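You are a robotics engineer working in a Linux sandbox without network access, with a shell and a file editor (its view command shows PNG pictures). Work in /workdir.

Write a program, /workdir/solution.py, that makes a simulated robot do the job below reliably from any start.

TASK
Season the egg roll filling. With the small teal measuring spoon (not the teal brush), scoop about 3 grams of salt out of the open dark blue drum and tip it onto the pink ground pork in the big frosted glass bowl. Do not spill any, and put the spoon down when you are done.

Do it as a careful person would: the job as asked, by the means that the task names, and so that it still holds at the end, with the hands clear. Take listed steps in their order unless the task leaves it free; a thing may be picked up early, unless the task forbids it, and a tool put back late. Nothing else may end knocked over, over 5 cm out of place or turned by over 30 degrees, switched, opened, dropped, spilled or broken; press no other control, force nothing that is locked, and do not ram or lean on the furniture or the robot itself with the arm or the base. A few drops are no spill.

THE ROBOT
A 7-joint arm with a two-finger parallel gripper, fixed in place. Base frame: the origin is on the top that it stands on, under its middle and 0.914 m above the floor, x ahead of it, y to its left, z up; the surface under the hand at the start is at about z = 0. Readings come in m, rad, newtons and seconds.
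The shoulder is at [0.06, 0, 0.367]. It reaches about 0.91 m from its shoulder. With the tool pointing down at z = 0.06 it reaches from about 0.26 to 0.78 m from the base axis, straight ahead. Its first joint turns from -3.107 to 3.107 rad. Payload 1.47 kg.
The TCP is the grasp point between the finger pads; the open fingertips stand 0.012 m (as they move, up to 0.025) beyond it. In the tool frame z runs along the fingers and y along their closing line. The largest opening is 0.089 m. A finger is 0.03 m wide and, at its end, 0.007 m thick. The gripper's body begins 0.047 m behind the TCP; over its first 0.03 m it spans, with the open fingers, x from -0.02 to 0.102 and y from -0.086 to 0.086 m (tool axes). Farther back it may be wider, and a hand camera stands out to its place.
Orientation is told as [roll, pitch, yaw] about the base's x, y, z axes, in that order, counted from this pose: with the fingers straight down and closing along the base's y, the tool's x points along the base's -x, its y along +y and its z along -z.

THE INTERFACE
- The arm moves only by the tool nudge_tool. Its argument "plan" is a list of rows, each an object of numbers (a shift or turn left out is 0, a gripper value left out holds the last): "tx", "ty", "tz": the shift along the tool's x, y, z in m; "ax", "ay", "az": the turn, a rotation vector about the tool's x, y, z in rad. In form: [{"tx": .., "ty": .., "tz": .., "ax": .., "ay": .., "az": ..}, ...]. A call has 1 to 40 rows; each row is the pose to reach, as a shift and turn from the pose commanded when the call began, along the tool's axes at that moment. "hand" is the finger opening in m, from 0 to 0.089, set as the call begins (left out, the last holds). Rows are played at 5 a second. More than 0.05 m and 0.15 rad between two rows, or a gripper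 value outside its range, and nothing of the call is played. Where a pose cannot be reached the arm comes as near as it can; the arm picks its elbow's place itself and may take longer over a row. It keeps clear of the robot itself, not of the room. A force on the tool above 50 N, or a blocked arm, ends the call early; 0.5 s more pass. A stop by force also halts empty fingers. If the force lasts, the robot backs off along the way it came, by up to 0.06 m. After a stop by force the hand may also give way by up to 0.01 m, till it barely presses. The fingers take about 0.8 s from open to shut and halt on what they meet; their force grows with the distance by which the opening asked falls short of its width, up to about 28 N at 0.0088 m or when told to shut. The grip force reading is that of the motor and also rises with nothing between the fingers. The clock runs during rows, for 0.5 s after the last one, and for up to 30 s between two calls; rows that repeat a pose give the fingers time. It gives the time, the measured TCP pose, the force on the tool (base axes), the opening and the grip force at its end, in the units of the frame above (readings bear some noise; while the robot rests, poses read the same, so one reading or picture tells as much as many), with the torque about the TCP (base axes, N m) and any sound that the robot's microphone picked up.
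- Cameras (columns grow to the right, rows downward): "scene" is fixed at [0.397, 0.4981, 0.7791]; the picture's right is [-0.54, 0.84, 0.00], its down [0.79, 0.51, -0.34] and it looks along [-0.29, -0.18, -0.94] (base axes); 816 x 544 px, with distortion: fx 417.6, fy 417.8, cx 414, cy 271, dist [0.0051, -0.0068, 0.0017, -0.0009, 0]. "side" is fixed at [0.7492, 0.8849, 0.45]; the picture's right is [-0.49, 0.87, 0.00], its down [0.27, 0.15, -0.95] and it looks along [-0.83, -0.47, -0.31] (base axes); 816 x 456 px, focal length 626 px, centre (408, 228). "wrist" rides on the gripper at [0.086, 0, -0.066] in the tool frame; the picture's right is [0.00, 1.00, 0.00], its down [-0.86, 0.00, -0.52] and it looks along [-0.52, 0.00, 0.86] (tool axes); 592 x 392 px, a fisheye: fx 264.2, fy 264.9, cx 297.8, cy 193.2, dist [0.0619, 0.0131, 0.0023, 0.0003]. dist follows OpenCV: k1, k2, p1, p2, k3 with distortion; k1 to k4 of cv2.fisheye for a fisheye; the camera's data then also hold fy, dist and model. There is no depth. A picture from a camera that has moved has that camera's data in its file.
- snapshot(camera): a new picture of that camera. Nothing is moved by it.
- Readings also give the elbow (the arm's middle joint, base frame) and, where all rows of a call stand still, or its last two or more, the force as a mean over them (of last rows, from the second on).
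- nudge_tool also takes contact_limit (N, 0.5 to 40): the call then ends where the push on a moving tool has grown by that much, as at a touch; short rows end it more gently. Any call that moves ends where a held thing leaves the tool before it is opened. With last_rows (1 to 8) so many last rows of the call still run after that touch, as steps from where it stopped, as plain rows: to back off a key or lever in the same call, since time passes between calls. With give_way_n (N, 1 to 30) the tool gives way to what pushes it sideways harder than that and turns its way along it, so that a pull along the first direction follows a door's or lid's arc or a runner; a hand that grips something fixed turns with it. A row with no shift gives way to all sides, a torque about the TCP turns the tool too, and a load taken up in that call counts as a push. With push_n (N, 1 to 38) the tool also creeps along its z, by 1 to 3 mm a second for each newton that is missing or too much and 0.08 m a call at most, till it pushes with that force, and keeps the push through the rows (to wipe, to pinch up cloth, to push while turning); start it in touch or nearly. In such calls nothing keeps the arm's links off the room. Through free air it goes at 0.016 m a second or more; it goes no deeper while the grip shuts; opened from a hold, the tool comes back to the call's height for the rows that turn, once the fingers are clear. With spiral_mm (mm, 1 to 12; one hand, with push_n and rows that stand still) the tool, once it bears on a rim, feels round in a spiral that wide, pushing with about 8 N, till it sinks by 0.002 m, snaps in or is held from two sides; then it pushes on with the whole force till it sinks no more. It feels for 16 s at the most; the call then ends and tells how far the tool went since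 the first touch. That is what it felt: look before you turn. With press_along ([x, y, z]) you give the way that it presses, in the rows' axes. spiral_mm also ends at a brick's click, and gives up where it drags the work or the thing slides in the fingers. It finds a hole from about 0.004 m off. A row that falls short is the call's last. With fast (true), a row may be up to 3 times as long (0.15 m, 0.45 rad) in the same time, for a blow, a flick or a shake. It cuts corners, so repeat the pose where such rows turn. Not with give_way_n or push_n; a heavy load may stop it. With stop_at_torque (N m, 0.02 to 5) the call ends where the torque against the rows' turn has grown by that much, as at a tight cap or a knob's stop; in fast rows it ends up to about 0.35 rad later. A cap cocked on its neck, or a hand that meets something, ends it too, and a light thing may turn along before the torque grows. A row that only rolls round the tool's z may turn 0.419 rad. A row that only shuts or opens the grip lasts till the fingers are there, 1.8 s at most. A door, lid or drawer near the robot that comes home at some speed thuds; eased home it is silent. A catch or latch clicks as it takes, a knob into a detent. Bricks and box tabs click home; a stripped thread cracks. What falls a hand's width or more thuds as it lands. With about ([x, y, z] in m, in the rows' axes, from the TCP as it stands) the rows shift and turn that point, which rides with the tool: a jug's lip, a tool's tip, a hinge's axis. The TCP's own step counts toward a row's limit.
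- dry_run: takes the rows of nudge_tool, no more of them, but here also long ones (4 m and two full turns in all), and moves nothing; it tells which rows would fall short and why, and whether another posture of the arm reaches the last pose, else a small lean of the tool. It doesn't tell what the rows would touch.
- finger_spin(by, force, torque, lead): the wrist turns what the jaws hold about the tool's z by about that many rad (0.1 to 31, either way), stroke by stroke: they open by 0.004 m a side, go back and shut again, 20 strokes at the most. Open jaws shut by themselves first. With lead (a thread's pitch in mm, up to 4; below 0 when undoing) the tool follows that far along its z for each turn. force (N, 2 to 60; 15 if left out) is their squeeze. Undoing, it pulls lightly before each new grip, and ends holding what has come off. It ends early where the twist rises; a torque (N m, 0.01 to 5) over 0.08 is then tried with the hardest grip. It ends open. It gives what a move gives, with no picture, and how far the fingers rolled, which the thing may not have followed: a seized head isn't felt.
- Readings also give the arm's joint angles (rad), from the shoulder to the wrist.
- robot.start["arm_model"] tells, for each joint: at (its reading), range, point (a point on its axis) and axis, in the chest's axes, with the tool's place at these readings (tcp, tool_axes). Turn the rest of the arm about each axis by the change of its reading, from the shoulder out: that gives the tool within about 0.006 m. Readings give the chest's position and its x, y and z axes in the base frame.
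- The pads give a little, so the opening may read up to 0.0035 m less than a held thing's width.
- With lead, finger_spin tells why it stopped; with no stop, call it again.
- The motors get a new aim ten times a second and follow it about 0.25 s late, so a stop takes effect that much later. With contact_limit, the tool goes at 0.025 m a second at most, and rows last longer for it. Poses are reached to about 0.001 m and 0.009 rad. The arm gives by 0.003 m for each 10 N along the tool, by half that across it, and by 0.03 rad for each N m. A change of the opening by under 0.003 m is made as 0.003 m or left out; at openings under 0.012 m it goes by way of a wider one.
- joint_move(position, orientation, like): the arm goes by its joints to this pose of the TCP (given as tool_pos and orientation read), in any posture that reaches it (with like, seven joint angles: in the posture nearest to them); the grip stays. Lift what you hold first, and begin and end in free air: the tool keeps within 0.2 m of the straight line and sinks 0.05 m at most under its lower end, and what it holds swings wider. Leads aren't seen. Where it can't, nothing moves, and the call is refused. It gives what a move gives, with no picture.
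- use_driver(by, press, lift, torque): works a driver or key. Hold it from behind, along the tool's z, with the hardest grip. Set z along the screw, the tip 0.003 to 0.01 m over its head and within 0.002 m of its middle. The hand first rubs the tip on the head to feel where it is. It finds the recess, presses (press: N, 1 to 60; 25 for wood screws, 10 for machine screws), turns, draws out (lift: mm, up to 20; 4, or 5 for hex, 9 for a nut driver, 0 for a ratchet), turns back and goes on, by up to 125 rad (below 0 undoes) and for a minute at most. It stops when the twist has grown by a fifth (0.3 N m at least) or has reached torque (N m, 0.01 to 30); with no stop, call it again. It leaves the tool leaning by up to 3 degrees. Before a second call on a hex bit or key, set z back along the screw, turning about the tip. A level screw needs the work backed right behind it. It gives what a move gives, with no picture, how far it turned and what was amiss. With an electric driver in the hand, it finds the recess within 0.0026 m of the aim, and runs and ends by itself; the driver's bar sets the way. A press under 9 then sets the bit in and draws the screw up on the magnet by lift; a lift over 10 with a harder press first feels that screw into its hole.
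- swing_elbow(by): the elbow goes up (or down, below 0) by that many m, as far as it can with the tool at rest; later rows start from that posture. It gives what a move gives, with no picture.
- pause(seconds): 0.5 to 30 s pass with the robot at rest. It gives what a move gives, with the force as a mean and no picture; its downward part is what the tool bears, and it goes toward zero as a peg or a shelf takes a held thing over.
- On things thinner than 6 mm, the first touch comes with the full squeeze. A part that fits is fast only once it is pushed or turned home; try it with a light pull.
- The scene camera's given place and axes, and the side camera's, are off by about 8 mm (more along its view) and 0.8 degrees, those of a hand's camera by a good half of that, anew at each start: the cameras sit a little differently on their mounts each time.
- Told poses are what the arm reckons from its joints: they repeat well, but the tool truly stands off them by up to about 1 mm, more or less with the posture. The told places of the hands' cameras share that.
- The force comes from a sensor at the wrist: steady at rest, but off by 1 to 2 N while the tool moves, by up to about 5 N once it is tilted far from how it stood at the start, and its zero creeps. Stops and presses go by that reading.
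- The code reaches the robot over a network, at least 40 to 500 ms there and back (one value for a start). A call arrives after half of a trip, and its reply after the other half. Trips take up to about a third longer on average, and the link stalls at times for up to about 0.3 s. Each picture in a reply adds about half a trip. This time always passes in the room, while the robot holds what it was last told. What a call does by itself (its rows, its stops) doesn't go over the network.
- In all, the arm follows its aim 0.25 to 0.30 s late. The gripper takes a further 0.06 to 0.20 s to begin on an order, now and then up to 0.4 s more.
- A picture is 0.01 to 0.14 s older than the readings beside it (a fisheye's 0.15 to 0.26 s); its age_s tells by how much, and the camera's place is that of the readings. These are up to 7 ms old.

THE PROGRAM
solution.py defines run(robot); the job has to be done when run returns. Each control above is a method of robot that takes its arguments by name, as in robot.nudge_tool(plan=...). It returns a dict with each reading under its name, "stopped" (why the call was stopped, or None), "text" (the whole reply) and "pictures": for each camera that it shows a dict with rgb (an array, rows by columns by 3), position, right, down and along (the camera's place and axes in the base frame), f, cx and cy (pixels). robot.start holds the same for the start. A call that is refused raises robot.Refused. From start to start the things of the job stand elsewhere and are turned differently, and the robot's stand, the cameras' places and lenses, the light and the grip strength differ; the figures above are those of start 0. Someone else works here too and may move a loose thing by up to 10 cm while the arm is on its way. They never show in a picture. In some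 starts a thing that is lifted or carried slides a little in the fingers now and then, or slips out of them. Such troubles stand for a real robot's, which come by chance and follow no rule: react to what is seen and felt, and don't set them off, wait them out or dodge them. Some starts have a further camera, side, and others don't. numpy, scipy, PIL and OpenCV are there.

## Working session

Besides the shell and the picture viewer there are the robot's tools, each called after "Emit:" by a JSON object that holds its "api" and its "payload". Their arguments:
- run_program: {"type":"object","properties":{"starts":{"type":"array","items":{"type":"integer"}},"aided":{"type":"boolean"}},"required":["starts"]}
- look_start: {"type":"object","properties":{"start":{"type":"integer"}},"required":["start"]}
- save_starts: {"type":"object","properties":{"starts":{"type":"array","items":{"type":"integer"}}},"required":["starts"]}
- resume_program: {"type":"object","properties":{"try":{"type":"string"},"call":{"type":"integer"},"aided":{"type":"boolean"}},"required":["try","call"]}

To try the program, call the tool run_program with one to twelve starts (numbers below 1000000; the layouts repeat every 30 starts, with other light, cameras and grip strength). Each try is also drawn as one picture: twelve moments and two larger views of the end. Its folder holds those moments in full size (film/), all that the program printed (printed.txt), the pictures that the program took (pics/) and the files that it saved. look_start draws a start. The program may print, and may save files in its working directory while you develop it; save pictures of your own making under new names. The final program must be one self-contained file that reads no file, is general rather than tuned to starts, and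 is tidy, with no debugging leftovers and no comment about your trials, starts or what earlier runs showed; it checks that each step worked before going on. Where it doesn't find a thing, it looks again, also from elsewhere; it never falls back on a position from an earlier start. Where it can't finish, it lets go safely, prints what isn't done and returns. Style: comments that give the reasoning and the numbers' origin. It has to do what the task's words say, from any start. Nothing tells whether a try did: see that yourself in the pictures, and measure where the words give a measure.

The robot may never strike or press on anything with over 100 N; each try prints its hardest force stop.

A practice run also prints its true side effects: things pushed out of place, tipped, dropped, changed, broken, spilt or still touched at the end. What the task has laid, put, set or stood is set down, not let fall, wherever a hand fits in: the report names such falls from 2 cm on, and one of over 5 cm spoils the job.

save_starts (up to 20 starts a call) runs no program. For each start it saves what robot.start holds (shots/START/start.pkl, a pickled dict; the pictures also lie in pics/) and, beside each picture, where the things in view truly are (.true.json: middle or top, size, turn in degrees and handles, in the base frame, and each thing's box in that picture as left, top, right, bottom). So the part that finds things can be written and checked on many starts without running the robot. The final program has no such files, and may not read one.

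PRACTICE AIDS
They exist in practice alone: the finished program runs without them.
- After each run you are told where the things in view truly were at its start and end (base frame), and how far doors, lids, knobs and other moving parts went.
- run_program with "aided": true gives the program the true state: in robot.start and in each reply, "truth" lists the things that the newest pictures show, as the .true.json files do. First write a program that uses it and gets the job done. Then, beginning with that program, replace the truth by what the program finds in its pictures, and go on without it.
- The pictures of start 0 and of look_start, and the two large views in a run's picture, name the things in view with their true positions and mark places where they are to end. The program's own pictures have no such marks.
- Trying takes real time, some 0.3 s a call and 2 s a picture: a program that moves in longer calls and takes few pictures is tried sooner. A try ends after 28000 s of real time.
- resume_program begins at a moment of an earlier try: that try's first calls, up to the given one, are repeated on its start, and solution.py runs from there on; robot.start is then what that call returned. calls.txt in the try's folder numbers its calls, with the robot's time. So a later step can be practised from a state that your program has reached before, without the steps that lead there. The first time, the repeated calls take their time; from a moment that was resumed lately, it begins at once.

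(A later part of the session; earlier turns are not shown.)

```bash
cd /workdir; cat src/f_spoon.py src/g_room.py
```

```text
# The spoon's frame: origin in the middle of the cup's rim, axes as in spoon_axes. The sizes are
# measured in close pictures; the handle's top lies in the plane of the rim.
CUP_RADIUS, CUP_DEPTH, HANDLE_END = 0.0155, 0.0145, 0.1145
REST_DIP = rad(-5)   # lying on the counter, it rests on the cup's bottom and the handle's end


def lying(cup, azimuth):
    """The pose of the spoon on the counter."""
    return Pose(level(cup, CUP_DEPTH), spoon_axes(azimuth, REST_DIP))


def handle_width(back):
    return np.interp(back, (0.015, 0.106), (0.0104, 0.0166))


def spoon_outline():
    """Points round the spoon's edge in its own frame, in order."""
    cup = [CUP_RADIUS * heading(a) for a in rad(np.arange(-150, 151, 10))]
    side = [[-back, handle_width(back) / 2, 0] for back in np.linspace(0.018, 0.102, 15)]
    end = [[-0.1062, 0, 0] + 0.0083 * heading(a) for a in rad(np.arange(90, 271, 20))]
    return np.vstack([cup, side, end, np.multiply(side[::-1], [1, -1, 1])])


OUTLINE = spoon_outline()
SPOON_BODY = np.vstack([OUTLINE[::2], OUTLINE[:31:3] * 0.7 - UP * 0.009, [-UP * CUP_DEPTH]])


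# ------------------------------------------------------------------ seeing the spoon

# How far the spoon may be off a guess, along and about its own axes (m, rad).
LYING = np.array([0.01, 0.01, 1e-5, 1e-4, 1e-4, 0.1])
HELD = np.array([0.01, 0.002, 0.0002, 0.03, 0.05, 0.03])   # it can only slide along its handle and droop


def teal(view):
    """How far red lies below green and blue, in grey levels and as a share of the brightness.

    The spoon has a share of about 0.7, or 0.3 through the glass; grey things have about 0."""
    r, g, b = cv2.GaussianBlur(view.rgb.astype(np.float32), (0, 0), 0.7).transpose(2, 0, 1)
    excess = np.minimum(g, b) - r
    return excess, excess / (np.maximum(g, b) + 12)


def teal_edge_distance(view):
    """Pixels from the edge of teal things, below zero inside. The edge lies at half the excess."""
    excess, share = teal(view)
    strong = np.where(share > 0.22, excess, 0)
    inside = (excess > 0.45 * cv2.dilate(strong, np.ones((5, 5)))) & (cv2.dilate(strong, np.ones((3, 3))) > 12)
    inside = ndimage.binary_fill_holes(inside)
    signed = ndimage.distance_transform_edt(~inside) - ndimage.distance_transform_edt(inside)
    return ndimage.gaussian_filter(signed - 0.5 * np.sign(signed), 0.7)


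def fit_spoon(views, guess, slack, pivot=None):
    """Moves the spoon's outline onto the teal edges in the views.

    slack is how far it may be off the guess, along and about its own axes; it turns about the
    pivot, or else about its cup. Gives the pose and, for each view, the share of the outline in
    sight that lies on an edge."""
    about = np.zeros(3) if pivot is None else guess.inv().apply(pivot)
    fields = [teal_edge_distance(view) for view in views]
    seen = [view.sample(guess.apply(OUTLINE)[None])[1][0] for view in views]

    def pose_at(x):
        R = turn(x[3:] * slack[3:])
        return guess @ Pose(about + R @ (x[:3] * slack[:3] - about), R)

    def misses(x):
        points = pose_at(x).apply(OUTLINE)
        return [ndimage.map_coordinates(field, view.pixels(points[ok]).T[::-1], order=1, mode="nearest")
                for view, field, ok in zip(views, fields, seen)]

    def cost(x, scale):
        miss = np.concatenate(misses(x))
        return np.concatenate([miss / np.hypot(1, miss / scale), x])   # hidden stretches stop pulling

    x = np.zeros(6)
    for scale in (12, 4, 1.2):   # px
        x = least_squares(cost, x, args=(scale,), max_nfev=30).x
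    return pose_at(x), np.array([(np.abs(m) < 1.3).sum() / max(len(m), 0.6 * len(OUTLINE)) for m in misses(x)])


def spoon_shapes(view, z):
    """Poses at the height z where the view shows a teal patch of about the spoon's shape."""
    cell, half = 0.002, 0.075
    excess, share = teal(view)
    grid = plane_grid(view.pose.p, 0.7, cell, z)
    flat, valid = view.sample(grid, np.where(share > 0.18, excess, 0).astype(np.float32))
    flat *= valid
    patches, count = ndimage.label(flat > 25)
    found = []
    for index in range(1, count + 1):
        spots, weights = grid[patches == index], flat[patches == index]
        if not 0.0007 < len(spots) * cell ** 2 < 0.005:   # m2; the spoon covers 0.002
            continue
        middle = spots.mean(0)
        long_way = azimuth_of(np.linalg.svd(spots - middle, full_matrices=False)[2][0])
        near = view.sample(plane_grid(middle, half + 0.04, cell, z), excess)[0].clip(0, np.median(weights))
        best = (0, None)
        for azimuth in np.add.outer([0, np.pi], rad(np.arange(-6, 7, 3))).ravel() + long_way:
            shape = np.zeros((2 * round(half / cell) + 1,) * 2, np.uint8)
            edge = ((OUTLINE + [0.05, 0, 0]) @ spoon_axes(azimuth).T)[:, 1::-1] / cell + len(shape) // 2
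            cv2.fillPoly(shape, [np.rint(edge * 16).astype(np.int32)], 255, cv2.LINE_AA, 4)
            fit = cv2.matchTemplate(near, shape.astype(np.float32), cv2.TM_CCOEFF_NORMED)
            shift = (np.array(np.unravel_index(fit.argmax(), fit.shape)) - len(fit) // 2) * cell
            if fit.max() > best[0]:
                cup = level(middle[:2] + shift, z) + 0.05 * heading(azimuth)
                best = (fit.max(), Pose(cup, spoon_axes(azimuth, REST_DIP)))
        if best[0] > 0.55:
            found.append(best)
    return found


def find_spoon(views, heights=(0.01,)):
    """The pose of a spoon lying about level that at least two of the views agree on, or None.

    The brush is teal too, but has another outline and leans in its cup."""
    guesses = sorted((guess for view in views for z in heights for guess in spoon_shapes(view, z)),
                     key=lambda guess: -guess[0])
    tried, best = [], (0, None)
    for _, guess in guesses:
        if any(apart(guess.p, other.p) < 0.015 for other in tried) or len(tried) > 5:
            continue
        tried.append(guess)
        pose, shares = fit_spoon(views, guess, np.array([0.01, 0.01, 0.01, 0.01, 0.03, 0.1]))
        clear = [view for view, share in zip(views, shares) if share > 0.75]
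        if len(clear) >= 2 and np.sort(shares)[-2:].sum() > best[0]:
            slack = np.array([0.01, 0.01, 0.01, 0.01, 0.03, 0.1])
            if pose.p[2] < CUP_DEPTH + 0.01:   # on the counter, whose height is known better than it is seen
                pose, slack = lying(pose.p, azimuth_of(pose.R[:, 0])), LYING
            best = (np.sort(shares)[-2:].sum(), fit_spoon(clear, pose, slack)[0])
    return best[1]


def count_grains(view, spoon):
    """How many grains lie in the level cup, to about one grain.

    It is the mean of two counts that err in different ways: the bright spots of a grain's size
    (6 mm), and the area that isn't teal, of which each grain covers 24.4 mm2."""
    cell = 0.0003
    grid = plane_grid([0, 0], CUP_RADIUS + 0.004, cell, 0)
    from_rim = CUP_RADIUS - np.linalg.norm(grid, axis=2)
    flat, valid = view.sample(spoon.apply(grid))
    inside = valid & (from_rim > 0.001)
    red = flat[..., 0].astype(float)
    ratio = red / (flat[..., 1:].mean(2) + 5)
    bare = np.percentile(ratio[from_rim > 0.001], 15)   # the cup's own colour in this light
    white = (ratio - bare) / (1 - bare)
    area = ndimage.binary_opening(inside & (white > 0.55), iterations=3).sum() * cell ** 2
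    spots = -ndimage.gaussian_laplace(red * (from_rim > cell), 0.0012 / cell)
    near = np.linalg.norm(plane_grid([0, 0], 6, 1, 0), axis=2) <= 6
    peaks = (spots == ndimage.maximum_filter(spots, footprint=near)) & (spots > 0) & inside
    return (area / 24.4e-6 + (peaks & (ndimage.gaussian_filter(white, 2) > 0.75)).sum()) / 2


# ------------------------------------------------------------------ the counter and what is on it

# Sizes of the two vessels, measured in stereo pictures; both rims are level circles.
DRUM_RADIUS, DRUM_TOP = 0.045, 0.128
BOWL_RADIUS, BOWL_TOP = 0.168, 0.141
FOOD_RADIUS, FOOD_TOP = 0.125, 0.115


def rim_near(views, guess, radius, z, half):
    """The middle of the level circle near the guess that the views' edges follow best, and how well.

    Each edge votes with its direction alone, so the faint rim of the glass counts like any other.
    At the rim's height only the rim falls in the same place in all views."""
    cell = radius / 45 if radius < 0.1 else 0.0015
    grid = plane_grid(guess, half + radius + 4 * cell, cell, z)
    votes, count = np.zeros(grid.shape[:2], complex), np.zeros(grid.shape[:2])
    for view in views:
        flat, valid = view.sample(grid, view.grey)
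        light = np.log(flat + 10.0)
        slope = sum(ndimage.gaussian_filter(light, 1.0, order) * unit for order, unit in (((1, 0), 1), ((0, 1), 1j)))
        valid = ndimage.binary_erosion(valid, iterations=3, border_value=1)
        votes += valid * slope ** 2 / (np.abs(slope) ** 2 + 0.02 ** 2)
        count += valid
    votes /= np.maximum(count, 1)
    ring = plane_grid([0, 0], radius + 4 * cell, cell, 0) @ [1, 1j, 0]
    weight = np.exp(-0.5 * ((np.abs(ring) - radius) / (1.2 * cell)) ** 2)
    fit = fftconvolve(votes, weight * np.exp(-2j * np.angle(ring)) / weight.sum(), "valid").real
    peak = np.unravel_index(fit.argmax(), fit.shape)
    return level(np.add(guess[:2], (np.array(peak) - len(fit) // 2) * cell), 0.0), fit.max()


class Room:
    """Heights over the counter, from stereo pairs, and how far any point is from what stands there."""

    CELL = 0.005
    FLAT = 0.007   # m: the stereo heights of the bare counter stay under this

    def __init__(self, stations, centre):
        self.views = [view for station in stations for view in station]
        self.grid = plane_grid(centre, 1.25, self.CELL, 0.0)
        pairs = [pair for station in stations for pair in zip(station, station[1:] + station)]
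        self.eyes, self.clouds = [a.pose.p for a, _ in pairs], [stereo_points(a, b) for a, b in pairs]
        self.heights = self.tops(self.clouds)
        self.floor = self.tops([cloud[cloud[:, 2] < 0.035] for cloud in self.clouds])   # under overhangs too

    def index(self, points):
        return (np.asarray(points)[..., :2] - self.grid[0, 0, :2]) / self.CELL

    def cells(self, points):
        return tuple(np.clip(np.rint(self.index(points)).astype(int), 0, len(self.grid) - 1).T)

    def ceilings(self):
        """How high each spot can be at most, as lines of sight of two clouds have passed over it."""
        levels = np.arange(0.02, 0.37, 0.02)
        passes = np.zeros(levels.shape + self.heights.shape, np.uint8)
        for eye, cloud in zip(self.eyes, self.clouds):
            for layer, z in zip(passes, levels):
                rays = cloud[cloud[:, 2] < z - 0.015] - eye
                layer[self.cells(eye + rays * (z - eye[2]) / rays[:, 2:])] += 1
        passes[-1] = 2
        return ndimage.grey_opening(levels[(passes >= 2).argmax(0)], 5) - 0.03   # tall things are 25 mm wide

    def tops(self, clouds):
        """The height that two clouds, and a third of all that saw the spot, reach; -1 where unseen."""
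        layers = np.full((len(clouds),) + self.grid.shape[:2], -1, np.float32)
        for layer, points in zip(layers, clouds):
            np.maximum.at(layer, self.cells(points), points[:, 2])
        rank = np.maximum(1, (layers > -1).sum(0) // 3)
        tops = np.take_along_axis(-np.sort(-layers, 0), rank[None], 0)[0]
        usual = ndimage.median_filter(tops, 3)
        return np.where((usual < tops) | (tops == -1), usual, tops)   # lone spikes are mismatches

    def distances(self, place):
        return np.linalg.norm(self.grid[..., :2] - place[:2], axis=2)

    def share(self, inner, outer, low, high):
        """For each spot, the share of a ring about it that has heights between low and high."""
        ring = np.linalg.norm(plane_grid([0, 0], outer, self.CELL, 0), axis=2)
        ring = (ring >= inner) & (ring <= outer)
        return fftconvolve((self.heights > low) & (self.heights < high), ring / ring.sum(), "same")

    def peaks(self, score, least):
        """The places of the best scores, at least 0.1 m apart."""
        places = []
        while score.max() > least and len(places) < 5:
            places.append(self.grid[np.unravel_index(score.argmax(), score.shape)])
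            score = np.where(self.distances(places[-1]) < 0.1, 0, score)
        return places

    def nearest_views(self, place, count=6):
        return sorted(self.views, key=lambda view: apart(view.pose.p, place))[:count]

    def bowl_guesses(self):
        """Places with a wide heap of food just under the height of the bowl's rim."""
        return self.peaks(self.share(0, FOOD_RADIUS - 0.01, 0.09, 0.15) - self.share(0, BOWL_RADIUS, 0.16, 1), 0.3)

    def drum_guesses(self):
        """Places with a small raised floor, the salt, that stand clear of other tall things."""
        return self.peaks(self.share(0, 0.035, 0.05, 0.135) - self.share(0.06, 0.08, 0.05, 1), 0.4)

    def vessel(self, guesses, radius, top):
        """The guess, refined, at which a rim of that size is. True rims fit by 0.5 to 0.8, others by under 0.3."""
        fits = [rim_near(self.nearest_views(guess), guess, radius, top, 0.02 + radius / 4) for guess in guesses]
        return max(((fit, place) for place, fit in fits if fit > 0.4), key=lambda pair: pair[0], default=(0, None))[1]

    def salt_level(self, drum):
        return float(np.median(self.heights[(self.distances(drum) < 0.03) & (self.heights > 0)]))

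    def take_out(self, spoon):
        """Clears the spoon from the map, down to what lies round it."""
        covered = np.zeros(self.heights.shape, np.uint8)
        cv2.fillPoly(covered, [np.rint(self.index(spoon.apply(OUTLINE))[:, ::-1]).astype(np.int32)], 1)
        near = ndimage.distance_transform_edt(covered == 0) * self.CELL < 0.012
        for heights in (self.heights, self.floor):
            heights[near & (heights < spoon.p[2] + 0.008)] = max(spoon.p[2] - CUP_DEPTH - 0.004, 0)

    def carry_over(self, old, new, radius):
        """Follows a vessel that someone has moved."""
        spots = np.argwhere(self.distances(old) < radius + 0.012)
        tops = self.heights[tuple(spots.T)]
        self.heights[tuple(spots.T)] = 0.02
        moved = tuple((spots + np.rint((new - old)[:2] / self.CELL).astype(int)).T)
        self.heights[moved] = np.maximum(self.heights[moved], tops)

    def settle(self, bowl, drum, centre):
        """Works out the distance to the nearest thing, and to the edge of the bare counter.

        Stereo sees the glass badly, and the hand may have to reach under its rim. So the bowl
        goes in as a solid of its own, by its outline as seen from the side."""
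        heights = self.heights.copy()
        # What was not seen, and the top of what is tall, counts as high as it could be.
        unsure = (heights == -1) | (heights > 0.1)
        heights[unsure] = np.maximum(heights, np.maximum(self.ceilings(), self.FLAT))[unsure]
        for place, radius, top in ((np.zeros(2), 0.2, 0.12), (bowl, FOOD_RADIUS, 0.15)):   # the robot's stand, the food
            heights[(self.distances(place) < radius) & (heights > top)] = top
        under_rim = (self.distances(bowl) >= FOOD_RADIUS) & (self.distances(bowl) < BOWL_RADIUS + 0.015)
        heights[under_rim] = np.where(self.floor > -1, self.floor, 0.017)[under_rim]
        heights[self.distances(drum) < DRUM_RADIUS + self.CELL / 2] = DRUM_TOP
        self.bare = ndimage.distance_transform_edt(np.abs(heights) < self.FLAT - 0.002) * self.CELL

        self.corner = np.maximum(np.rint(self.index(centre)).astype(int) - 125, 0)
        part = tuple(slice(first, first + 250) for first in self.corner)
        z = np.arange(0, 0.36, self.CELL)
        wall = np.interp(z, (0.016, 0.04, 0.07, 0.1, BOWL_TOP), (0.07, 0.1, 0.125, 0.146, BOWL_RADIUS))
        solid = (self.distances(bowl)[part][..., None] < wall + 0.005) & (z < BOWL_TOP + 0.005)
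        solid |= (heights[part][..., None] > np.maximum(z - self.CELL / 2, self.FLAT))
        self.field = (ndimage.distance_transform_edt(~solid) * self.CELL).astype(np.float32)

    def clearance(self, points):
        """Distance of each point from all that stands on the counter; the counter itself aside."""
        where = np.concatenate([self.index(points) - self.corner, points[..., 2:] / self.CELL], -1)
        inside = ndimage.map_coordinates(self.field, np.moveaxis(where, -1, 0), order=1, mode="nearest")
        return np.maximum(inside, points[..., 2] - 0.36)

    def bare_round(self, points):
        """How far the bare counter reaches round each point."""
        return ndimage.map_coordinates(self.bare, np.moveaxis(self.index(points), -1, 0), order=0)


def pork_spot(views, bowl):
    """The middle of the pork, or None.

    Colour casts and glare can make the pork white, so it is told from its neighbours: on the
    scale from green (scallion) to purple (onion) it lies between them, and it is the one wide,
    even patch there."""
    cell = 0.002
    grid = plane_grid(bowl, BOWL_RADIUS, cell, FOOD_TOP)
    food = np.linalg.norm(grid[..., :2] - bowl[:2], axis=2) < FOOD_RADIUS - 0.005
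    total, count = np.zeros(food.shape), np.zeros(food.shape)
    for view in views:
        flat, valid = view.sample(grid)
        valid &= food
        if valid.sum() > 0.7 * food.sum():
            r, g, b = cv2.GaussianBlur(flat.astype(np.float32), (0, 0), 2).transpose(2, 0, 1)
            purple = (b - g + 0.2 * (r - g)) / (r + g + b + 30)
            low, middle, high = np.percentile(purple[valid], (15, 50, 85))
            total += valid * (purple - middle) / (high - low + 1e-6)
            count += valid
    if not count.any():
        return None
    purple = total / np.maximum(count, 1)
    disc = np.linalg.norm(plane_grid([0, 0], 0.05, cell, 0), axis=2) <= 0.05   # the pork is 0.11 m wide
    even = max((fftconvolve((count > 0) * np.maximum(1 - np.abs(purple - tone) / 0.6, 0), disc / disc.sum(), "same")
                for tone in np.percentile(purple[count > 0], (25, 35, 45, 55))), key=np.max)
    return grid[even > even.max() - 0.02].mean(0) if even.max() > 0.6 else None
```

```bash
cd /workdir; cat src/h_plan.py
```

```text
# ------------------------------------------------------------------ planning

HELD_GAP = 0.016
SPARE_GAP = 0.011   # 5 mm on each side of the spoon: a wider opening needs more room for its fingers
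PEEP_GAP = 0.045   # open enough for the camera to see the spoon between the fingers
TIPPED = rad(138)   # the grains cling: most leave at 110 degrees, the last at 135
SCOOP_DIPS = ((rad(55), 0.0), (rad(38), 0.3))   # with their costs; the flatter one reaches farther
DEEPEST = 0.018

Task = namedtuple("Task", "poses cost note")   # poses of the tool, the first one in free air
Plan = namedtuple("Plan", "merit lead task posture end")   # lead: the way to the task, None for a swing
Grasp = namedtuple("Grasp", "back azimuth lean roll")   # back from the cup; azimuth from the spoon's


def tool_azimuth(pose):
    return azimuth_of(pose.R[:, 1]) + np.pi / 2


def grasp_gap(grasp):
    return SPARE_GAP + (handle_width(grasp.back) if grasp.back else 2 * CUP_RADIUS)


def grasp_pose(spoon, grasp):
    """The tool with the lowest corner of its pads beside the grasped spot, on what bears the spoon."""
    R = tool_axes(azimuth_of(spoon.R[:, 0]) + grasp.azimuth, grasp.lean, grasp.roll)
    gap = grasp_gap(grasp)
    corner = R @ pad_corner(gap, grasp.lean)
    lowest = (np.vstack(finger_parts(gap)) @ R[2]).min()
    ground = spoon.apply(SPOON_BODY)[:, 2].min()
    return Pose(level(spoon.apply([-grasp.back, 0, 0]) - corner, ground - lowest), R)


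def scoop_path(drum, salt, azimuth, dip, depth):
    """Poses of the spoon for a stroke across the drum with the cup's middle that deep in the salt.

    It goes in steeply, as the handle has to pass the near rim, moves towards the far wall and
    levels out while it rises. That heaps the grains at the lip, so it then tilts back, which
    rolls them to the middle. It begins and ends level over the drum."""
    first, last, slope = (np.interp(dip, rad([38, 55]), pair)
                          for pair in ((0.013, -0.003), (0.024, 0.016), rad([35, 42])))
    keys = [(0.0, DRUM_TOP + 0.035, 0), (first - 0.008, salt + 0.018, dip), (first, salt - depth + 0.004, dip),
            (last, salt - depth, slope), (last + 0.002, salt + 0.002, rad(33)), (0.02, salt + 0.017, rad(22)),
            (0.016, DRUM_TOP + 0.004, rad(10)), (0.005, DRUM_TOP + 0.02, 0), (0.0, DRUM_TOP + 0.04, rad(-20)),
            (0.0, DRUM_TOP + 0.045, rad(-20)), (0.0, DRUM_TOP + 0.035, 0)]
    return [Pose(level(drum + ahead * heading(azimuth), z), spoon_axes(azimuth, down)) for ahead, z, down in keys]


class Planner:
    """Finds ways for the tool that are clear of the room and that the arm can follow."""

    def __init__(self, model, room):
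        self.model, self.room = model, room
        self.body = np.vstack(body_parts())
        self.fingers = cache(lambda gap: np.vstack(finger_parts(HELD_GAP)[2::3] if gap is None else finger_parts(gap)))

    def room_left(self, poses, gap, hold=None):
        """What is left between the hand and the room on this way, beyond a margin that is 2 mm
        for fingers and spoon, which have to come close to things, and 6 mm for the rest.

        With no gap, the fingers' ends are left out: they go into the drum, which is solid in the map."""
        poses = poses[:1] + fill_in(poses, 0.015, 0.1)
        p, R = np.array([pose.p for pose in poses]), np.array([pose.R.T for pose in poses])
        near = np.vstack([self.fingers(gap), hold.apply(SPOON_BODY)]) if hold else self.fingers(gap)
        near, body = near @ R + p[:, None], self.body @ R + p[:, None]
        if body[..., 2].min() < 0.01:
            return -1.0
        return min(self.room.clearance(near).min() - 0.002, self.room.clearance(body).min() - 0.006)

    def forearm_clear(self, track):
        """For each path of a track, whether the forearm (0.06 m thick at most) stays off the room."""
        steps, paths = track[::3].shape[:2]
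        joints = self.model.forward(track[::3].reshape(-1, 7))[2]
        axis = np.concatenate([np.linspace(joints[:, a], joints[:, b], 6) for a, b in ((3, 5), (5, 6))])
        return (self.room.clearance(axis) > 0.07).all(0).reshape(steps, paths).all(0)

    def transits(self, a, b, gap, hold):
        """Ways from a to b, turning either way round, each at the lowest height that is clear."""
        shoulder = self.model.shoulder
        short = wrap(tool_azimuth(b) - tool_azimuth(a))
        rest = turn_vector(a.R.T @ turn(-UP * short) @ b.R)
        bearing = azimuth_of(a.p - shoulder)
        sweep = wrap(azimuth_of(b.p - shoulder) - bearing)
        ways = []
        for swing in (short, short - np.copysign(2 * np.pi, short)):
            if abs(swing) > rad(300):
                continue
            shares = np.linspace(0, 1, 2 + int(max(abs(swing), 3 * abs(sweep)) / 0.7))
            radii = np.linspace(apart(a.p, shoulder), apart(b.p, shoulder), len(shares))
            across = [Pose(shoulder + radius * heading(bearing + share * sweep),
                           turn(UP * swing * share) @ a.R @ turn(rest * share))
                      for share, radius in zip(shares, radii)]
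            for z in np.arange(max(a.p[2], b.p[2]), TRAVEL + 0.06, 0.03):
                way = [pose.at_height(z) for pose in across]
                if self.room_left(way, gap, hold) > 0.022:
                    ways.append(way)
                    break
        return ways

    def rank(self, leads, tasks, starts):
        """Plans for those of the ways that can be followed from their postures, the best first."""
        if not tasks:
            return []
        track, freedom = self.model.trace(np.array(starts), [(lead or []) + task.poses
                                                             for lead, task in zip(leads, tasks)])
        travel = np.abs(np.diff(track, axis=0)).max(2).sum(0)
        usable = (freedom > 0.05) & self.forearm_clear(track)
        flipped = track[-1, :, 5] < -0.7   # a wrist bent backwards has little range left for the work
        merit = np.minimum(freedom, 0.45) - 0.02 * travel - 0.15 * flipped
        plans = [Plan(merit[i] - tasks[i].cost, leads[i], tasks[i], starts[i], track[-1, i])
                 for i in np.flatnonzero(usable)]
        return sorted(plans, key=lambda plan: -plan.merit)

    def by_transit(self, tasks, pose, posture, gap, hold):
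        """Plans that carry the tool from the pose to a task on a path of our own."""
        pairs = [([pose] + way, task) for task in tasks for way in self.transits(pose, task.poses[0], gap, hold)]
        return self.rank([lead for lead, _ in pairs], [task for _, task in pairs], [posture] * len(pairs))

    def by_swing(self, tasks):
        """Plans that begin high above a task, in whichever posture suits it."""
        if not tasks:
            return []
        tasks = [task._replace(poses=[task.poses[0].at_height(max(TRAVEL, task.poses[0].p[2]))] + task.poses)
                 for task in tasks]
        seeds = np.array([self.model.seeds(task.poses[0].p) for task in tasks])
        owner = np.repeat(np.arange(len(tasks)), seeds.shape[1])
        q, there = self.model.solve(seeds.reshape(-1, 7), np.array([tasks[i].poses[0].p for i in owner]),
                                    np.array([tasks[i].poses[0].R for i in owner]), 30, ease=0.3)
        kept = np.flatnonzero(there & (np.abs(q[:, 2]) < 1.2) & (q[:, 1] > -1.2))   # elbow up
        kept = kept[np.argsort(np.abs(q[kept, 2]))]   # of like postures, keep the most upright
        kept = kept[np.unique(np.column_stack([owner, np.rint(q[:, 4:] / 1.5)])[kept], axis=0, return_index=True)[1]]
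        return self.rank([None] * len(kept), [tasks[i] for i in owner[kept]], q[kept])

    def approaches(self, pose, gap, hold, cost, note):
        """Tasks that come down on a pose at the counter: from straight above, or at a slant from
        the side. Their last 25 mm are straight down."""
        if self.room_left([pose, pose.shifted(0.025 * UP)], gap, hold) < 0:
            return []
        tasks = []
        for aside in (0.0, 0.06, 0.12):
            for way in rad(np.arange(0, 360 if aside else 1, 45)):
                entry = pose.shifted(0.13 * UP + aside * heading(way))
                poses = [entry, pose.shifted(0.025 * UP), pose]
                left = self.room_left(poses, gap, hold)
                if left > 0 and self.room_left([entry.at_height(TRAVEL), entry], PEEP_GAP, hold) > 0.005:
                    tasks.append(Task(poses, cost + aside + 25 * max(0.012 - left, 0), note))
            if tasks and apart(pose.p, self.model.shoulder) > 0.3:   # nearer, the arm may need a slant
                break
        return sorted(tasks, key=lambda task: task.cost)[:8]

    def grasps(self, spoon, choices):
        """Tasks that take the lying spoon by one of the choices, which are pairs of grasp and cost."""
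        tasks = []
        for grasp, cost in choices:
            pose = grasp_pose(spoon, grasp)
            tasks += self.approaches(pose, grasp_gap(grasp), pose.inv() @ spoon, cost, grasp)
        return sorted(tasks, key=lambda task: task.cost)[:120]

    def grasp_room(self, spoon, choices):
        """The most room that one of the grasps has round the lying spoon."""
        return max(self.room_left([grasp_pose(spoon, grasp)], grasp_gap(grasp)) for grasp, _ in choices)

    def slides(self, spoon, choices):
        """Tasks that draw the spoon, by a corner of the shut fingers pressed into its cup, to where
        one of the grasps has room. The cup is round, so the hand may lean any way that is free."""
        goals = []
        for length, way in product((0.03, 0.05, 0.075, 0.1), rad(np.arange(0, 360, 22.5))):
            path = fill_in([spoon, spoon.shifted(length * heading(way))], 0.01, 1)
            swept = np.array([pose.apply(SPOON_BODY) for pose in path])
            left = self.grasp_room(path[-1], choices) if self.room.clearance(swept).min() > 0.003 else -1
            if left > 0.004:
                rough = self.room.bare_round(np.array([pose.p for pose in path])).min() < 0.01
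                goals.append((2 * length + 20 * max(0.02 - left, 0) + 0.3 * rough, path[-1]))
        tasks = []
        for azimuth, lean, roll in product(rad(np.arange(0, 360, 10)), rad([55, 42, 30, -35]), rad([0, -15, 15])):
            R = tool_axes(azimuth, lean, roll)
            pose = Pose(spoon.p - 0.009 * UP - R @ pad_corner(0.0, lean), R)
            for task in self.approaches(pose, 0.0, None, 0.4 * abs(roll), None)[:2]:
                for cost, goal in sorted(goals, key=lambda pair: pair[0])[:8]:
                    after = [pose.shifted(goal.p - spoon.p + z * UP) for z in (0, 0.13)]
                    if self.room_left([pose] + after, 0.0) > 0:
                        tasks.append(Task(task.poses + after, task.cost + cost, goal))
        return sorted(tasks, key=lambda task: task.cost)[:120]

    def resting_places(self, near, azimuth):
        """Poses for the spoon with 2 cm of bare counter all round, with a cost; the nearest first."""
        spots = plane_grid(near, 0.4, 0.025, CUP_DEPTH).reshape(-1, 3)
        places = []
        for swing in rad(np.arange(-180, 180, 30)):
            R = spoon_axes(azimuth + swing, REST_DIP)
            cups = spots + 0.05 * heading(azimuth + swing)
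            free = self.room.bare_round(cups[:, None] + OUTLINE[::4] @ R.T).min(1) >= 0.02
            places += [(2 * apart(spot, near) + 0.06 * abs(swing), Pose(cup, R))
                       for spot, cup in zip(spots[free], cups[free])]
        return sorted(places, key=lambda place: place[0])

    def resting_tilt(self, hold):
        """How the held spoon comes down, as seen from its lying pose. Where it has turned in the
        fingers, one end has to touch first, or the hand would meet the counter before it."""
        flat = lying(np.zeros(2), 0)
        for tilt in rad([0, 5, -5, 10, -10]):
            spoon = Pose(np.zeros(3), spoon_axes(0, REST_DIP + tilt))
            spoon = spoon.at_height(-spoon.apply(SPOON_BODY)[:, 2].min())
            if (spoon @ hold.inv()).apply(self.body)[:, 2].min() > 0.011:
                break
        return flat.inv() @ spoon

    def scoops(self, drum, salt, hold):
        """Tasks that scoop at the greatest depth, one for each azimuth and dip that is clear."""
        tasks = []
        for azimuth, (dip, cost) in product(rad(np.arange(0, 360, 15)), SCOOP_DIPS):
            poses = [spoon @ hold.inv() for spoon in scoop_path(drum, salt, azimuth, dip, DEEPEST)]
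            if self.room_left(poses, None) > 0.006:
                tasks.append(Task(poses, cost, (azimuth, dip)))
        return tasks

    def tips(self, target, highest, hold):
        """Tasks that turn the level spoon over about its cup, which stays above the target.

        The turn ends with the camera under the hand, as the fingers then needn't point upwards.
        The cup rises only as the camera comes down, and by then most of the grains have left."""
        tasks = []
        for azimuth, swing in product(rad(np.arange(0, 360, 40)), rad([-130, -90, -50, -15, 15, 50, 90, 130, 180])):
            ends = [Pose(target, spoon_axes(azimuth)), Pose(target, spoon_axes(azimuth + swing + np.pi, TIPPED))]
            poses, rise, early = [], 0.0, 0.0
            for spoon in ends[:1] + fill_in(ends, 1, 0.2):
                pose = spoon @ hold.inv()
                while (target[2] + rise <= highest
                       and self.room_left(poses[-1:] + [pose.shifted(rise * UP)], HELD_GAP, hold) < 0.012):
                    rise += 0.01
                poses.append(pose.shifted(rise * UP))
                early = rise if spoon.R[2, 2] > np.cos(rad(118)) else early
            if target[2] + rise <= highest:
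                tasks.append(Task(poses, 5 * early + 1.5 * rise, None))
        return tasks
```

```bash
cd /workdir; sed -n 1,290p src/i_job.py
```

```text
# ------------------------------------------------------------------ the job

OPEN = 0.089
CARRY = 0.025   # m in 0.2 s: gentle enough to keep the grains in the cup
WANTED, EMPTY = 3.0, 0.35   # g; a glint in the empty cup can pass for one grain
GRAIN = 0.28   # g: 50 grains weigh 14 g on the kitchen scale
GUARD = 6.0   # N: well over the sensor's 2 N of error in motion, and too little to shift the bowl

# Grasps to work with. The camera faces the cup, so that it can count the salt, and the hand leans
# back over the handle, so that it needn't point upwards to tip the cup over.
WORK_LEANS = ((rad(45), 0.0), (rad(53), 0.05), (rad(60), 0.15), (rad(38), 0.25))
WORK_SPOTS = ((0.075, 0.0), (0.085, 0.1))
# Any sound grasp, just to move the spoon. Only near the cup is it high enough for a rolled hand.
ANY_GRASPS = [(Grasp(back, rad(flip), rad(lean), rad(roll)), 0.02 * abs(roll) + 3 * abs(back - 0.05) + 0.002 * abs(lean))
              for back in (0.0, 0.03, 0.05, 0.07, 0.09) for flip in (0, 180) for lean in (-35, -20, 0, 20, 40, 55)
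              for roll in ((0, -10, 10) if back < 0.06 else (0,))]


def rotated(plans, by):
    """The plans with the first few last, so that a new attempt isn't the same as one that failed."""
    return plans[by:] + plans[:by]


class Lost(Trouble):
    """The spoon has left the fingers."""


class Job:
    def __init__(self, robot):
        self.robot, self.arm = robot, Arm(robot)
        self.mount = Pose(np.zeros(3), np.eye(3))
        self.stations = []
        self.room = self.planner = None
        self.bowl = self.pork = self.drum = self.salt = None
        self.spoon = None     # its pose while it lies
        self.hold = None      # its pose in the tool frame while it is held
        self.way_out = None   # the pose in free air from which the hand came down to the counter
        self.choices = None   # the grasps that are fit for scooping
        self.view = None      # the latest picture of the spoon
        self.load = 0.0       # grams in the cup
        self.given = 0.0      # grams on the pork
        self.depth = 0.004    # of the next stroke; shallow at first, as salt is easier added than taken off

    # -- moving and looking

    def go(self, poses, **options):
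        stopped = self.arm.move(poses, **options)
        self.check_hold(stopped)
        if stopped:
            raise Trouble(f"the arm was stopped: {stopped}")
        if not self.arm.is_at(poses[-1], 0.008):
            raise Trouble("the arm fell short of its way")

    def check_hold(self, stopped=None):
        if self.hold and (self.arm.gap < 0.005 or "left the tool" in (stopped or "")):
            self.part_with_spoon()
            raise Lost("the spoon slipped out of the fingers")

    def part_with_spoon(self):
        held, self.hold = self.arm.pose @ self.hold, None
        self.spoon = lying(held.p, azimuth_of(held.R[:, 0]))

    def back_out(self):
        """Leaves the counter the way the hand came."""
        if self.way_out:
            self.go([self.arm.pose.shifted(0.02 * UP), self.way_out], step=0.015)
            self.way_out = None

    def rise(self):
        self.back_out()
        if self.arm.pose.p[2] < TRAVEL - 0.01:
            self.go([self.arm.pose.at_height(TRAVEL)])

    def begin(self, plans):
        """Goes to the start of the first of the plans that the arm agrees to, and gives that plan."""
        for plan in islice(plans, 10):
            if plan.lead is None:
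                self.rise()
                there = self.arm.swing_to(plan.task.poses[0], plan.posture)
                self.check_hold(self.arm.reading["stopped"])
                if there and self.arm.can_follow(plan.task.poses):
                    self.go(plan.task.poses[1:2])
                    return plan._replace(task=plan.task._replace(poses=plan.task.poses[1:]))
            elif self.arm.can_follow(plan.lead + plan.task.poses):
                self.go(plan.lead + plan.task.poses[:1], step=CARRY, turn_step=0.1)
                return plan
        return None

    def look(self):
        self.arm.reading = self.robot.pause(seconds=0.5)   # pictures are up to 0.26 s old
        view = View(self.robot.snapshot(camera="wrist")["pictures"]["wrist"], self.mount)
        fingers = [] if self.hold else finger_parts(self.arm.gap)   # a held handle shows between them
        view.hide([self.arm.pose.apply(part) for part in fingers + body_parts()[:1]])
        return view

    # -- finding the things

    def station(self, target, swivel):
        """Three pictures from 0.47 m above the target, or from as near to that as is easy to reach."""
        self.rise()
        if self.arm.gap < OPEN - 0.01:
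            self.arm.set_gap(OPEN)
        model = self.arm.model
        bearing = azimuth_of(target - model.shoulder)
        eye = level(model.shoulder + np.clip(apart(target, model.shoulder), 0.36, 0.73) * heading(bearing), 0.47)
        facing = bearing + swivel
        # The camera looks 31 degrees back from the fingers; they would hide what lies further back.
        R = tool_axes(facing, rad(17) + np.arctan2((target - eye) @ heading(facing), 0.42))
        poses = [Pose(eye + 0.04 * heading(facing + a) - R @ CAMERA, R) for a in rad([0, 120, 240])]
        q, there = model.solve(np.vstack([self.arm.joints, model.seeds(eye)]), poses[0].p, R, 30, ease=0.3)
        if not there.any() or not self.arm.swing_to(poses[0], min(q[there], key=lambda a: np.abs(a[2::2]).sum())):
            return []
        views = [self.look()]
        for pose in poses[1:]:
            self.arm.move([pose])
            views.append(self.look())
        return views

    def lookouts(self, first):
        """Places to look from: the first one, then others ever further round the robot."""
        shoulder = self.arm.model.shoulder
        return [first] + [shoulder + reach * heading(azimuth_of(first - shoulder) + rad(swing))
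                          for swing in (25, -25, 65, -65, 110, -110, 155, -155) for reach in (0.33, 0.7)]

    def survey(self):
        """Looks round till pork, drum and spoon are found, each in pictures from right above it.

        Four stations at least make a clean map. The hand faces another way at each of them,
        which lets align tell the camera's mount."""
        lookouts = self.lookouts(self.arm.pose.p if self.spoon is None else self.spoon.p)
        self.stations, visited, found = [], [], []
        while True:
            wanted = found + self.hunches() + (lookouts if len(found) < 3 or len(self.stations) < 4 else [])
            wanted = [place for place in wanted if all(apart(place, seen) > 0.15 for seen in visited)]
            if not wanted:
                break
            visited.append(wanted[0])
            if views := self.station(wanted[0], (-0.5, 0.5, 0.0)[len(self.stations) % 3]):
                self.stations.append(views)
                self.mount = align([view for views in self.stations[-5:] for view in views], self.mount, True)
                found = self.find_things()
        if len(found) < 3:
            names = [name for name in ("pork", "drum", "spoon") if getattr(self, name) is None]
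            raise Trouble("could not find the " + " or the ".join(names))
        self.salt = self.room.salt_level(self.drum)
        self.room.take_out(self.spoon)
        self.settle()

    def hunches(self):
        """Places where the map so far shows something like a vessel that is still missing."""
        if not self.stations:
            return []
        return ((self.room.bowl_guesses()[:3] if self.pork is None else [])
                + (self.room.drum_guesses()[:2] if self.drum is None else []))

    def find_spoon_again(self):
        """Looks for the spoon where it should lie, and then from higher up and from elsewhere."""
        self.back_out()
        self.arm.set_gap(PEEP_GAP)
        seen = self.sight_lying_spoon()
        for number, place in enumerate(self.lookouts(self.spoon.p)):
            if seen is None and (views := self.station(place, (0.0, 0.5, -0.5)[number % 3])):
                align(views, self.mount, False)
                seen = find_spoon(views)
        if seen is None:
            raise Trouble("could not find the spoon again")
        self.spoon = seen
        self.arm.set_gap(PEEP_GAP)

    def find_things(self):
        self.room = room = Room(self.stations, self.arm.model.shoulder)
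        self.bowl = room.vessel(room.bowl_guesses(), BOWL_RADIUS, BOWL_TOP)
        self.drum = room.vessel(room.drum_guesses(), DRUM_RADIUS, DRUM_TOP)
        self.pork = None if self.bowl is None else pork_spot(room.nearest_views(self.bowl), self.bowl)
        self.spoon = (self.spoon and find_spoon(room.nearest_views(self.spoon.p, 9))) or find_spoon(room.views[-9:])
        return [place for place in (self.pork, self.drum, self.spoon and self.spoon.p) if place is not None]

    def settle(self):
        self.room.settle(self.bowl, self.drum, (self.bowl + self.drum + self.spoon.p) / 3)
        self.planner = Planner(self.arm.model, self.room)

    def sight_spoon(self, guess, slack, pivot=None):
        """The spoon's pose near the guess in a new picture, or None if it isn't there."""
        self.view = self.look()
        fits = []
        for slide in (0, -0.012, 0.012, -0.025, 0.025):
            fits.append(fit_spoon([self.view], guess.shifted(slide * guess.R[:, 0]), slack, pivot))
            if fits[-1][1][0] > 0.8:
                break
        pose, (share,) = max(fits, key=lambda fit: fit[1][0])
        return pose if share > 0.6 else None

    def sight_lying_spoon(self):
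        return self.sight_spoon(self.spoon, LYING)

    def check_spoon_in_hand(self):
        """Measures how the spoon sits now, as it may slide in the fingers. Gives how far the cup moved."""
        self.check_hold()
        expected = self.arm.pose @ self.hold
        seen = self.sight_spoon(expected, HELD, self.arm.pose.apply(pad_corner(HELD_GAP)))
        self.check_hold()
        if seen is None:
            raise Trouble("the spoon isn't where it should be in the fingers")
        self.hold = self.arm.pose.inv() @ seen
        return np.linalg.norm(seen.p - expected.p)

    # -- taking the spoon and putting it down

    def work_grasps(self):
        """The grasps, with their costs, with which the arm can scoop in the drum."""
        choices = []
        for (lean, lean_cost), (back, back_cost) in product(WORK_LEANS, WORK_SPOTS):
            grasp = Grasp(back, 0.0, lean, 0.0)
            hold = grasp_pose(self.spoon, grasp).inv() @ self.spoon
            plans = self.planner.by_swing(self.planner.scoops(self.drum, self.salt, hold))
            if plans:
                choices.append((grasp, lean_cost + back_cost + 0.4 - plans[0].merit))
        if not choices:
            raise Trouble("the drum is out of reach")
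        least = min(cost for _, cost in choices)
        return [(grasp, cost - least) for grasp, cost in choices]

    def touch_down(self, pose):
        """Goes straight down to about the pose till it touches. Gives how much higher that was."""
        self.check_hold(self.arm.move([pose.shifted(-0.008 * UP)], step=0.002, contact_limit=3))
        return self.arm.pose.p[2] - pose.p[2]

    def pick(self, plan):
        """From the start of a grasping plan: takes the spoon. False if it has moved or is missed."""
        grasp, pose = plan.task.note, plan.task.poses[-1]
        for close_up in (False, True):
            if close_up:
                self.arm.set_gap(grasp_gap(grasp))
                self.way_out = plan.task.poses[0]
                self.go([pose.shifted(0.025 * UP)], contact_limit=GUARD)
                if grasp.lean < rad(-25):   # the camera is under the hand and sees the spoon edge on
                    break
            seen = self.sight_lying_spoon()
            if seen is None or np.linalg.norm(grasp_pose(seen, grasp).p - plan.task.poses[-1].p) > 0.012:
                return False
            self.spoon, pose = seen, grasp_pose(seen, grasp)
        self.go([pose.shifted(0.025 * UP)])
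        higher = self.touch_down(pose)
        if higher > 0.006:   # a finger stands on something
            return False
        self.go([pose.shifted((higher + 0.0025) * UP)])   # just off the counter: the tips advance as they shut
        self.arm.set_gap(0.0)
        if abs(self.arm.gap + SPARE_GAP - grasp_gap(grasp)) > 0.005:
            self.arm.set_gap(grasp_gap(grasp))
            return False
        self.hold = self.arm.pose.inv() @ self.spoon.shifted(higher * UP)
        self.back_out()
        return True

    def slide(self, plan):
        """From the start of a sliding plan: draws the spoon out, unless it has been moved meanwhile.

        The fingers press with 5 N all the way. Without that the round cup would roll out from under them."""
        entry, hover, pose, drawn, exit_pose = plan.task.poses
        seen = self.sight_lying_spoon() or self.spoon   # a camera under the hand sees it edge on
        if apart(seen.p, self.spoon.p) > 0.01:
            return
        self.arm.set_gap(0.0)
        self.way_out = entry
        self.go([hover.shifted(seen.p - self.spoon.p)], contact_limit=GUARD)
        self.touch_down(pose.shifted(seen.p - self.spoon.p))
        inside = self.arm.pose
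        self.arm.move([inside] * 6 + [drawn.at_height(inside.p[2])], step=0.004, contact_limit=2.5 * GUARD,
                      push_n=5, press_along=(-inside.R[2]).tolist())
        self.spoon = seen.shifted(level(self.arm.pose.p - inside.p, 0))
        if apart(self.arm.pose.p, drawn.p) < apart(self.arm.pose.p, pose.p):
            self.way_out = exit_pose

    def put_down(self, choices=None):
        """Lays the spoon on the nearest bare counter; given grasps, where one of them is easy."""
        gap, tilt = self.arm.gap + SPARE_GAP, self.planner.resting_tilt(self.hold)
        held = self.arm.pose @ self.hold
        places = self.planner.resting_places(held.apply([-0.05, 0, 0]), azimuth_of(held.R[:, 0]))
        tasks, plans = [], []
        for cost, place in places:
            if choices:
                grasps = (self.planner.grasp_room(place, choices[:1]) > 0.012
                          and self.planner.by_swing(self.planner.grasps(place, choices[:2])))
                if not grasps or grasps[0].merit < 0.1:
                    continue
                cost = cost / 2 - grasps[0].merit
            tasks += self.planner.approaches(place @ tilt @ self.hold.inv(), gap, self.hold, cost, place)[:1]
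            if len(tasks) == 30:
```

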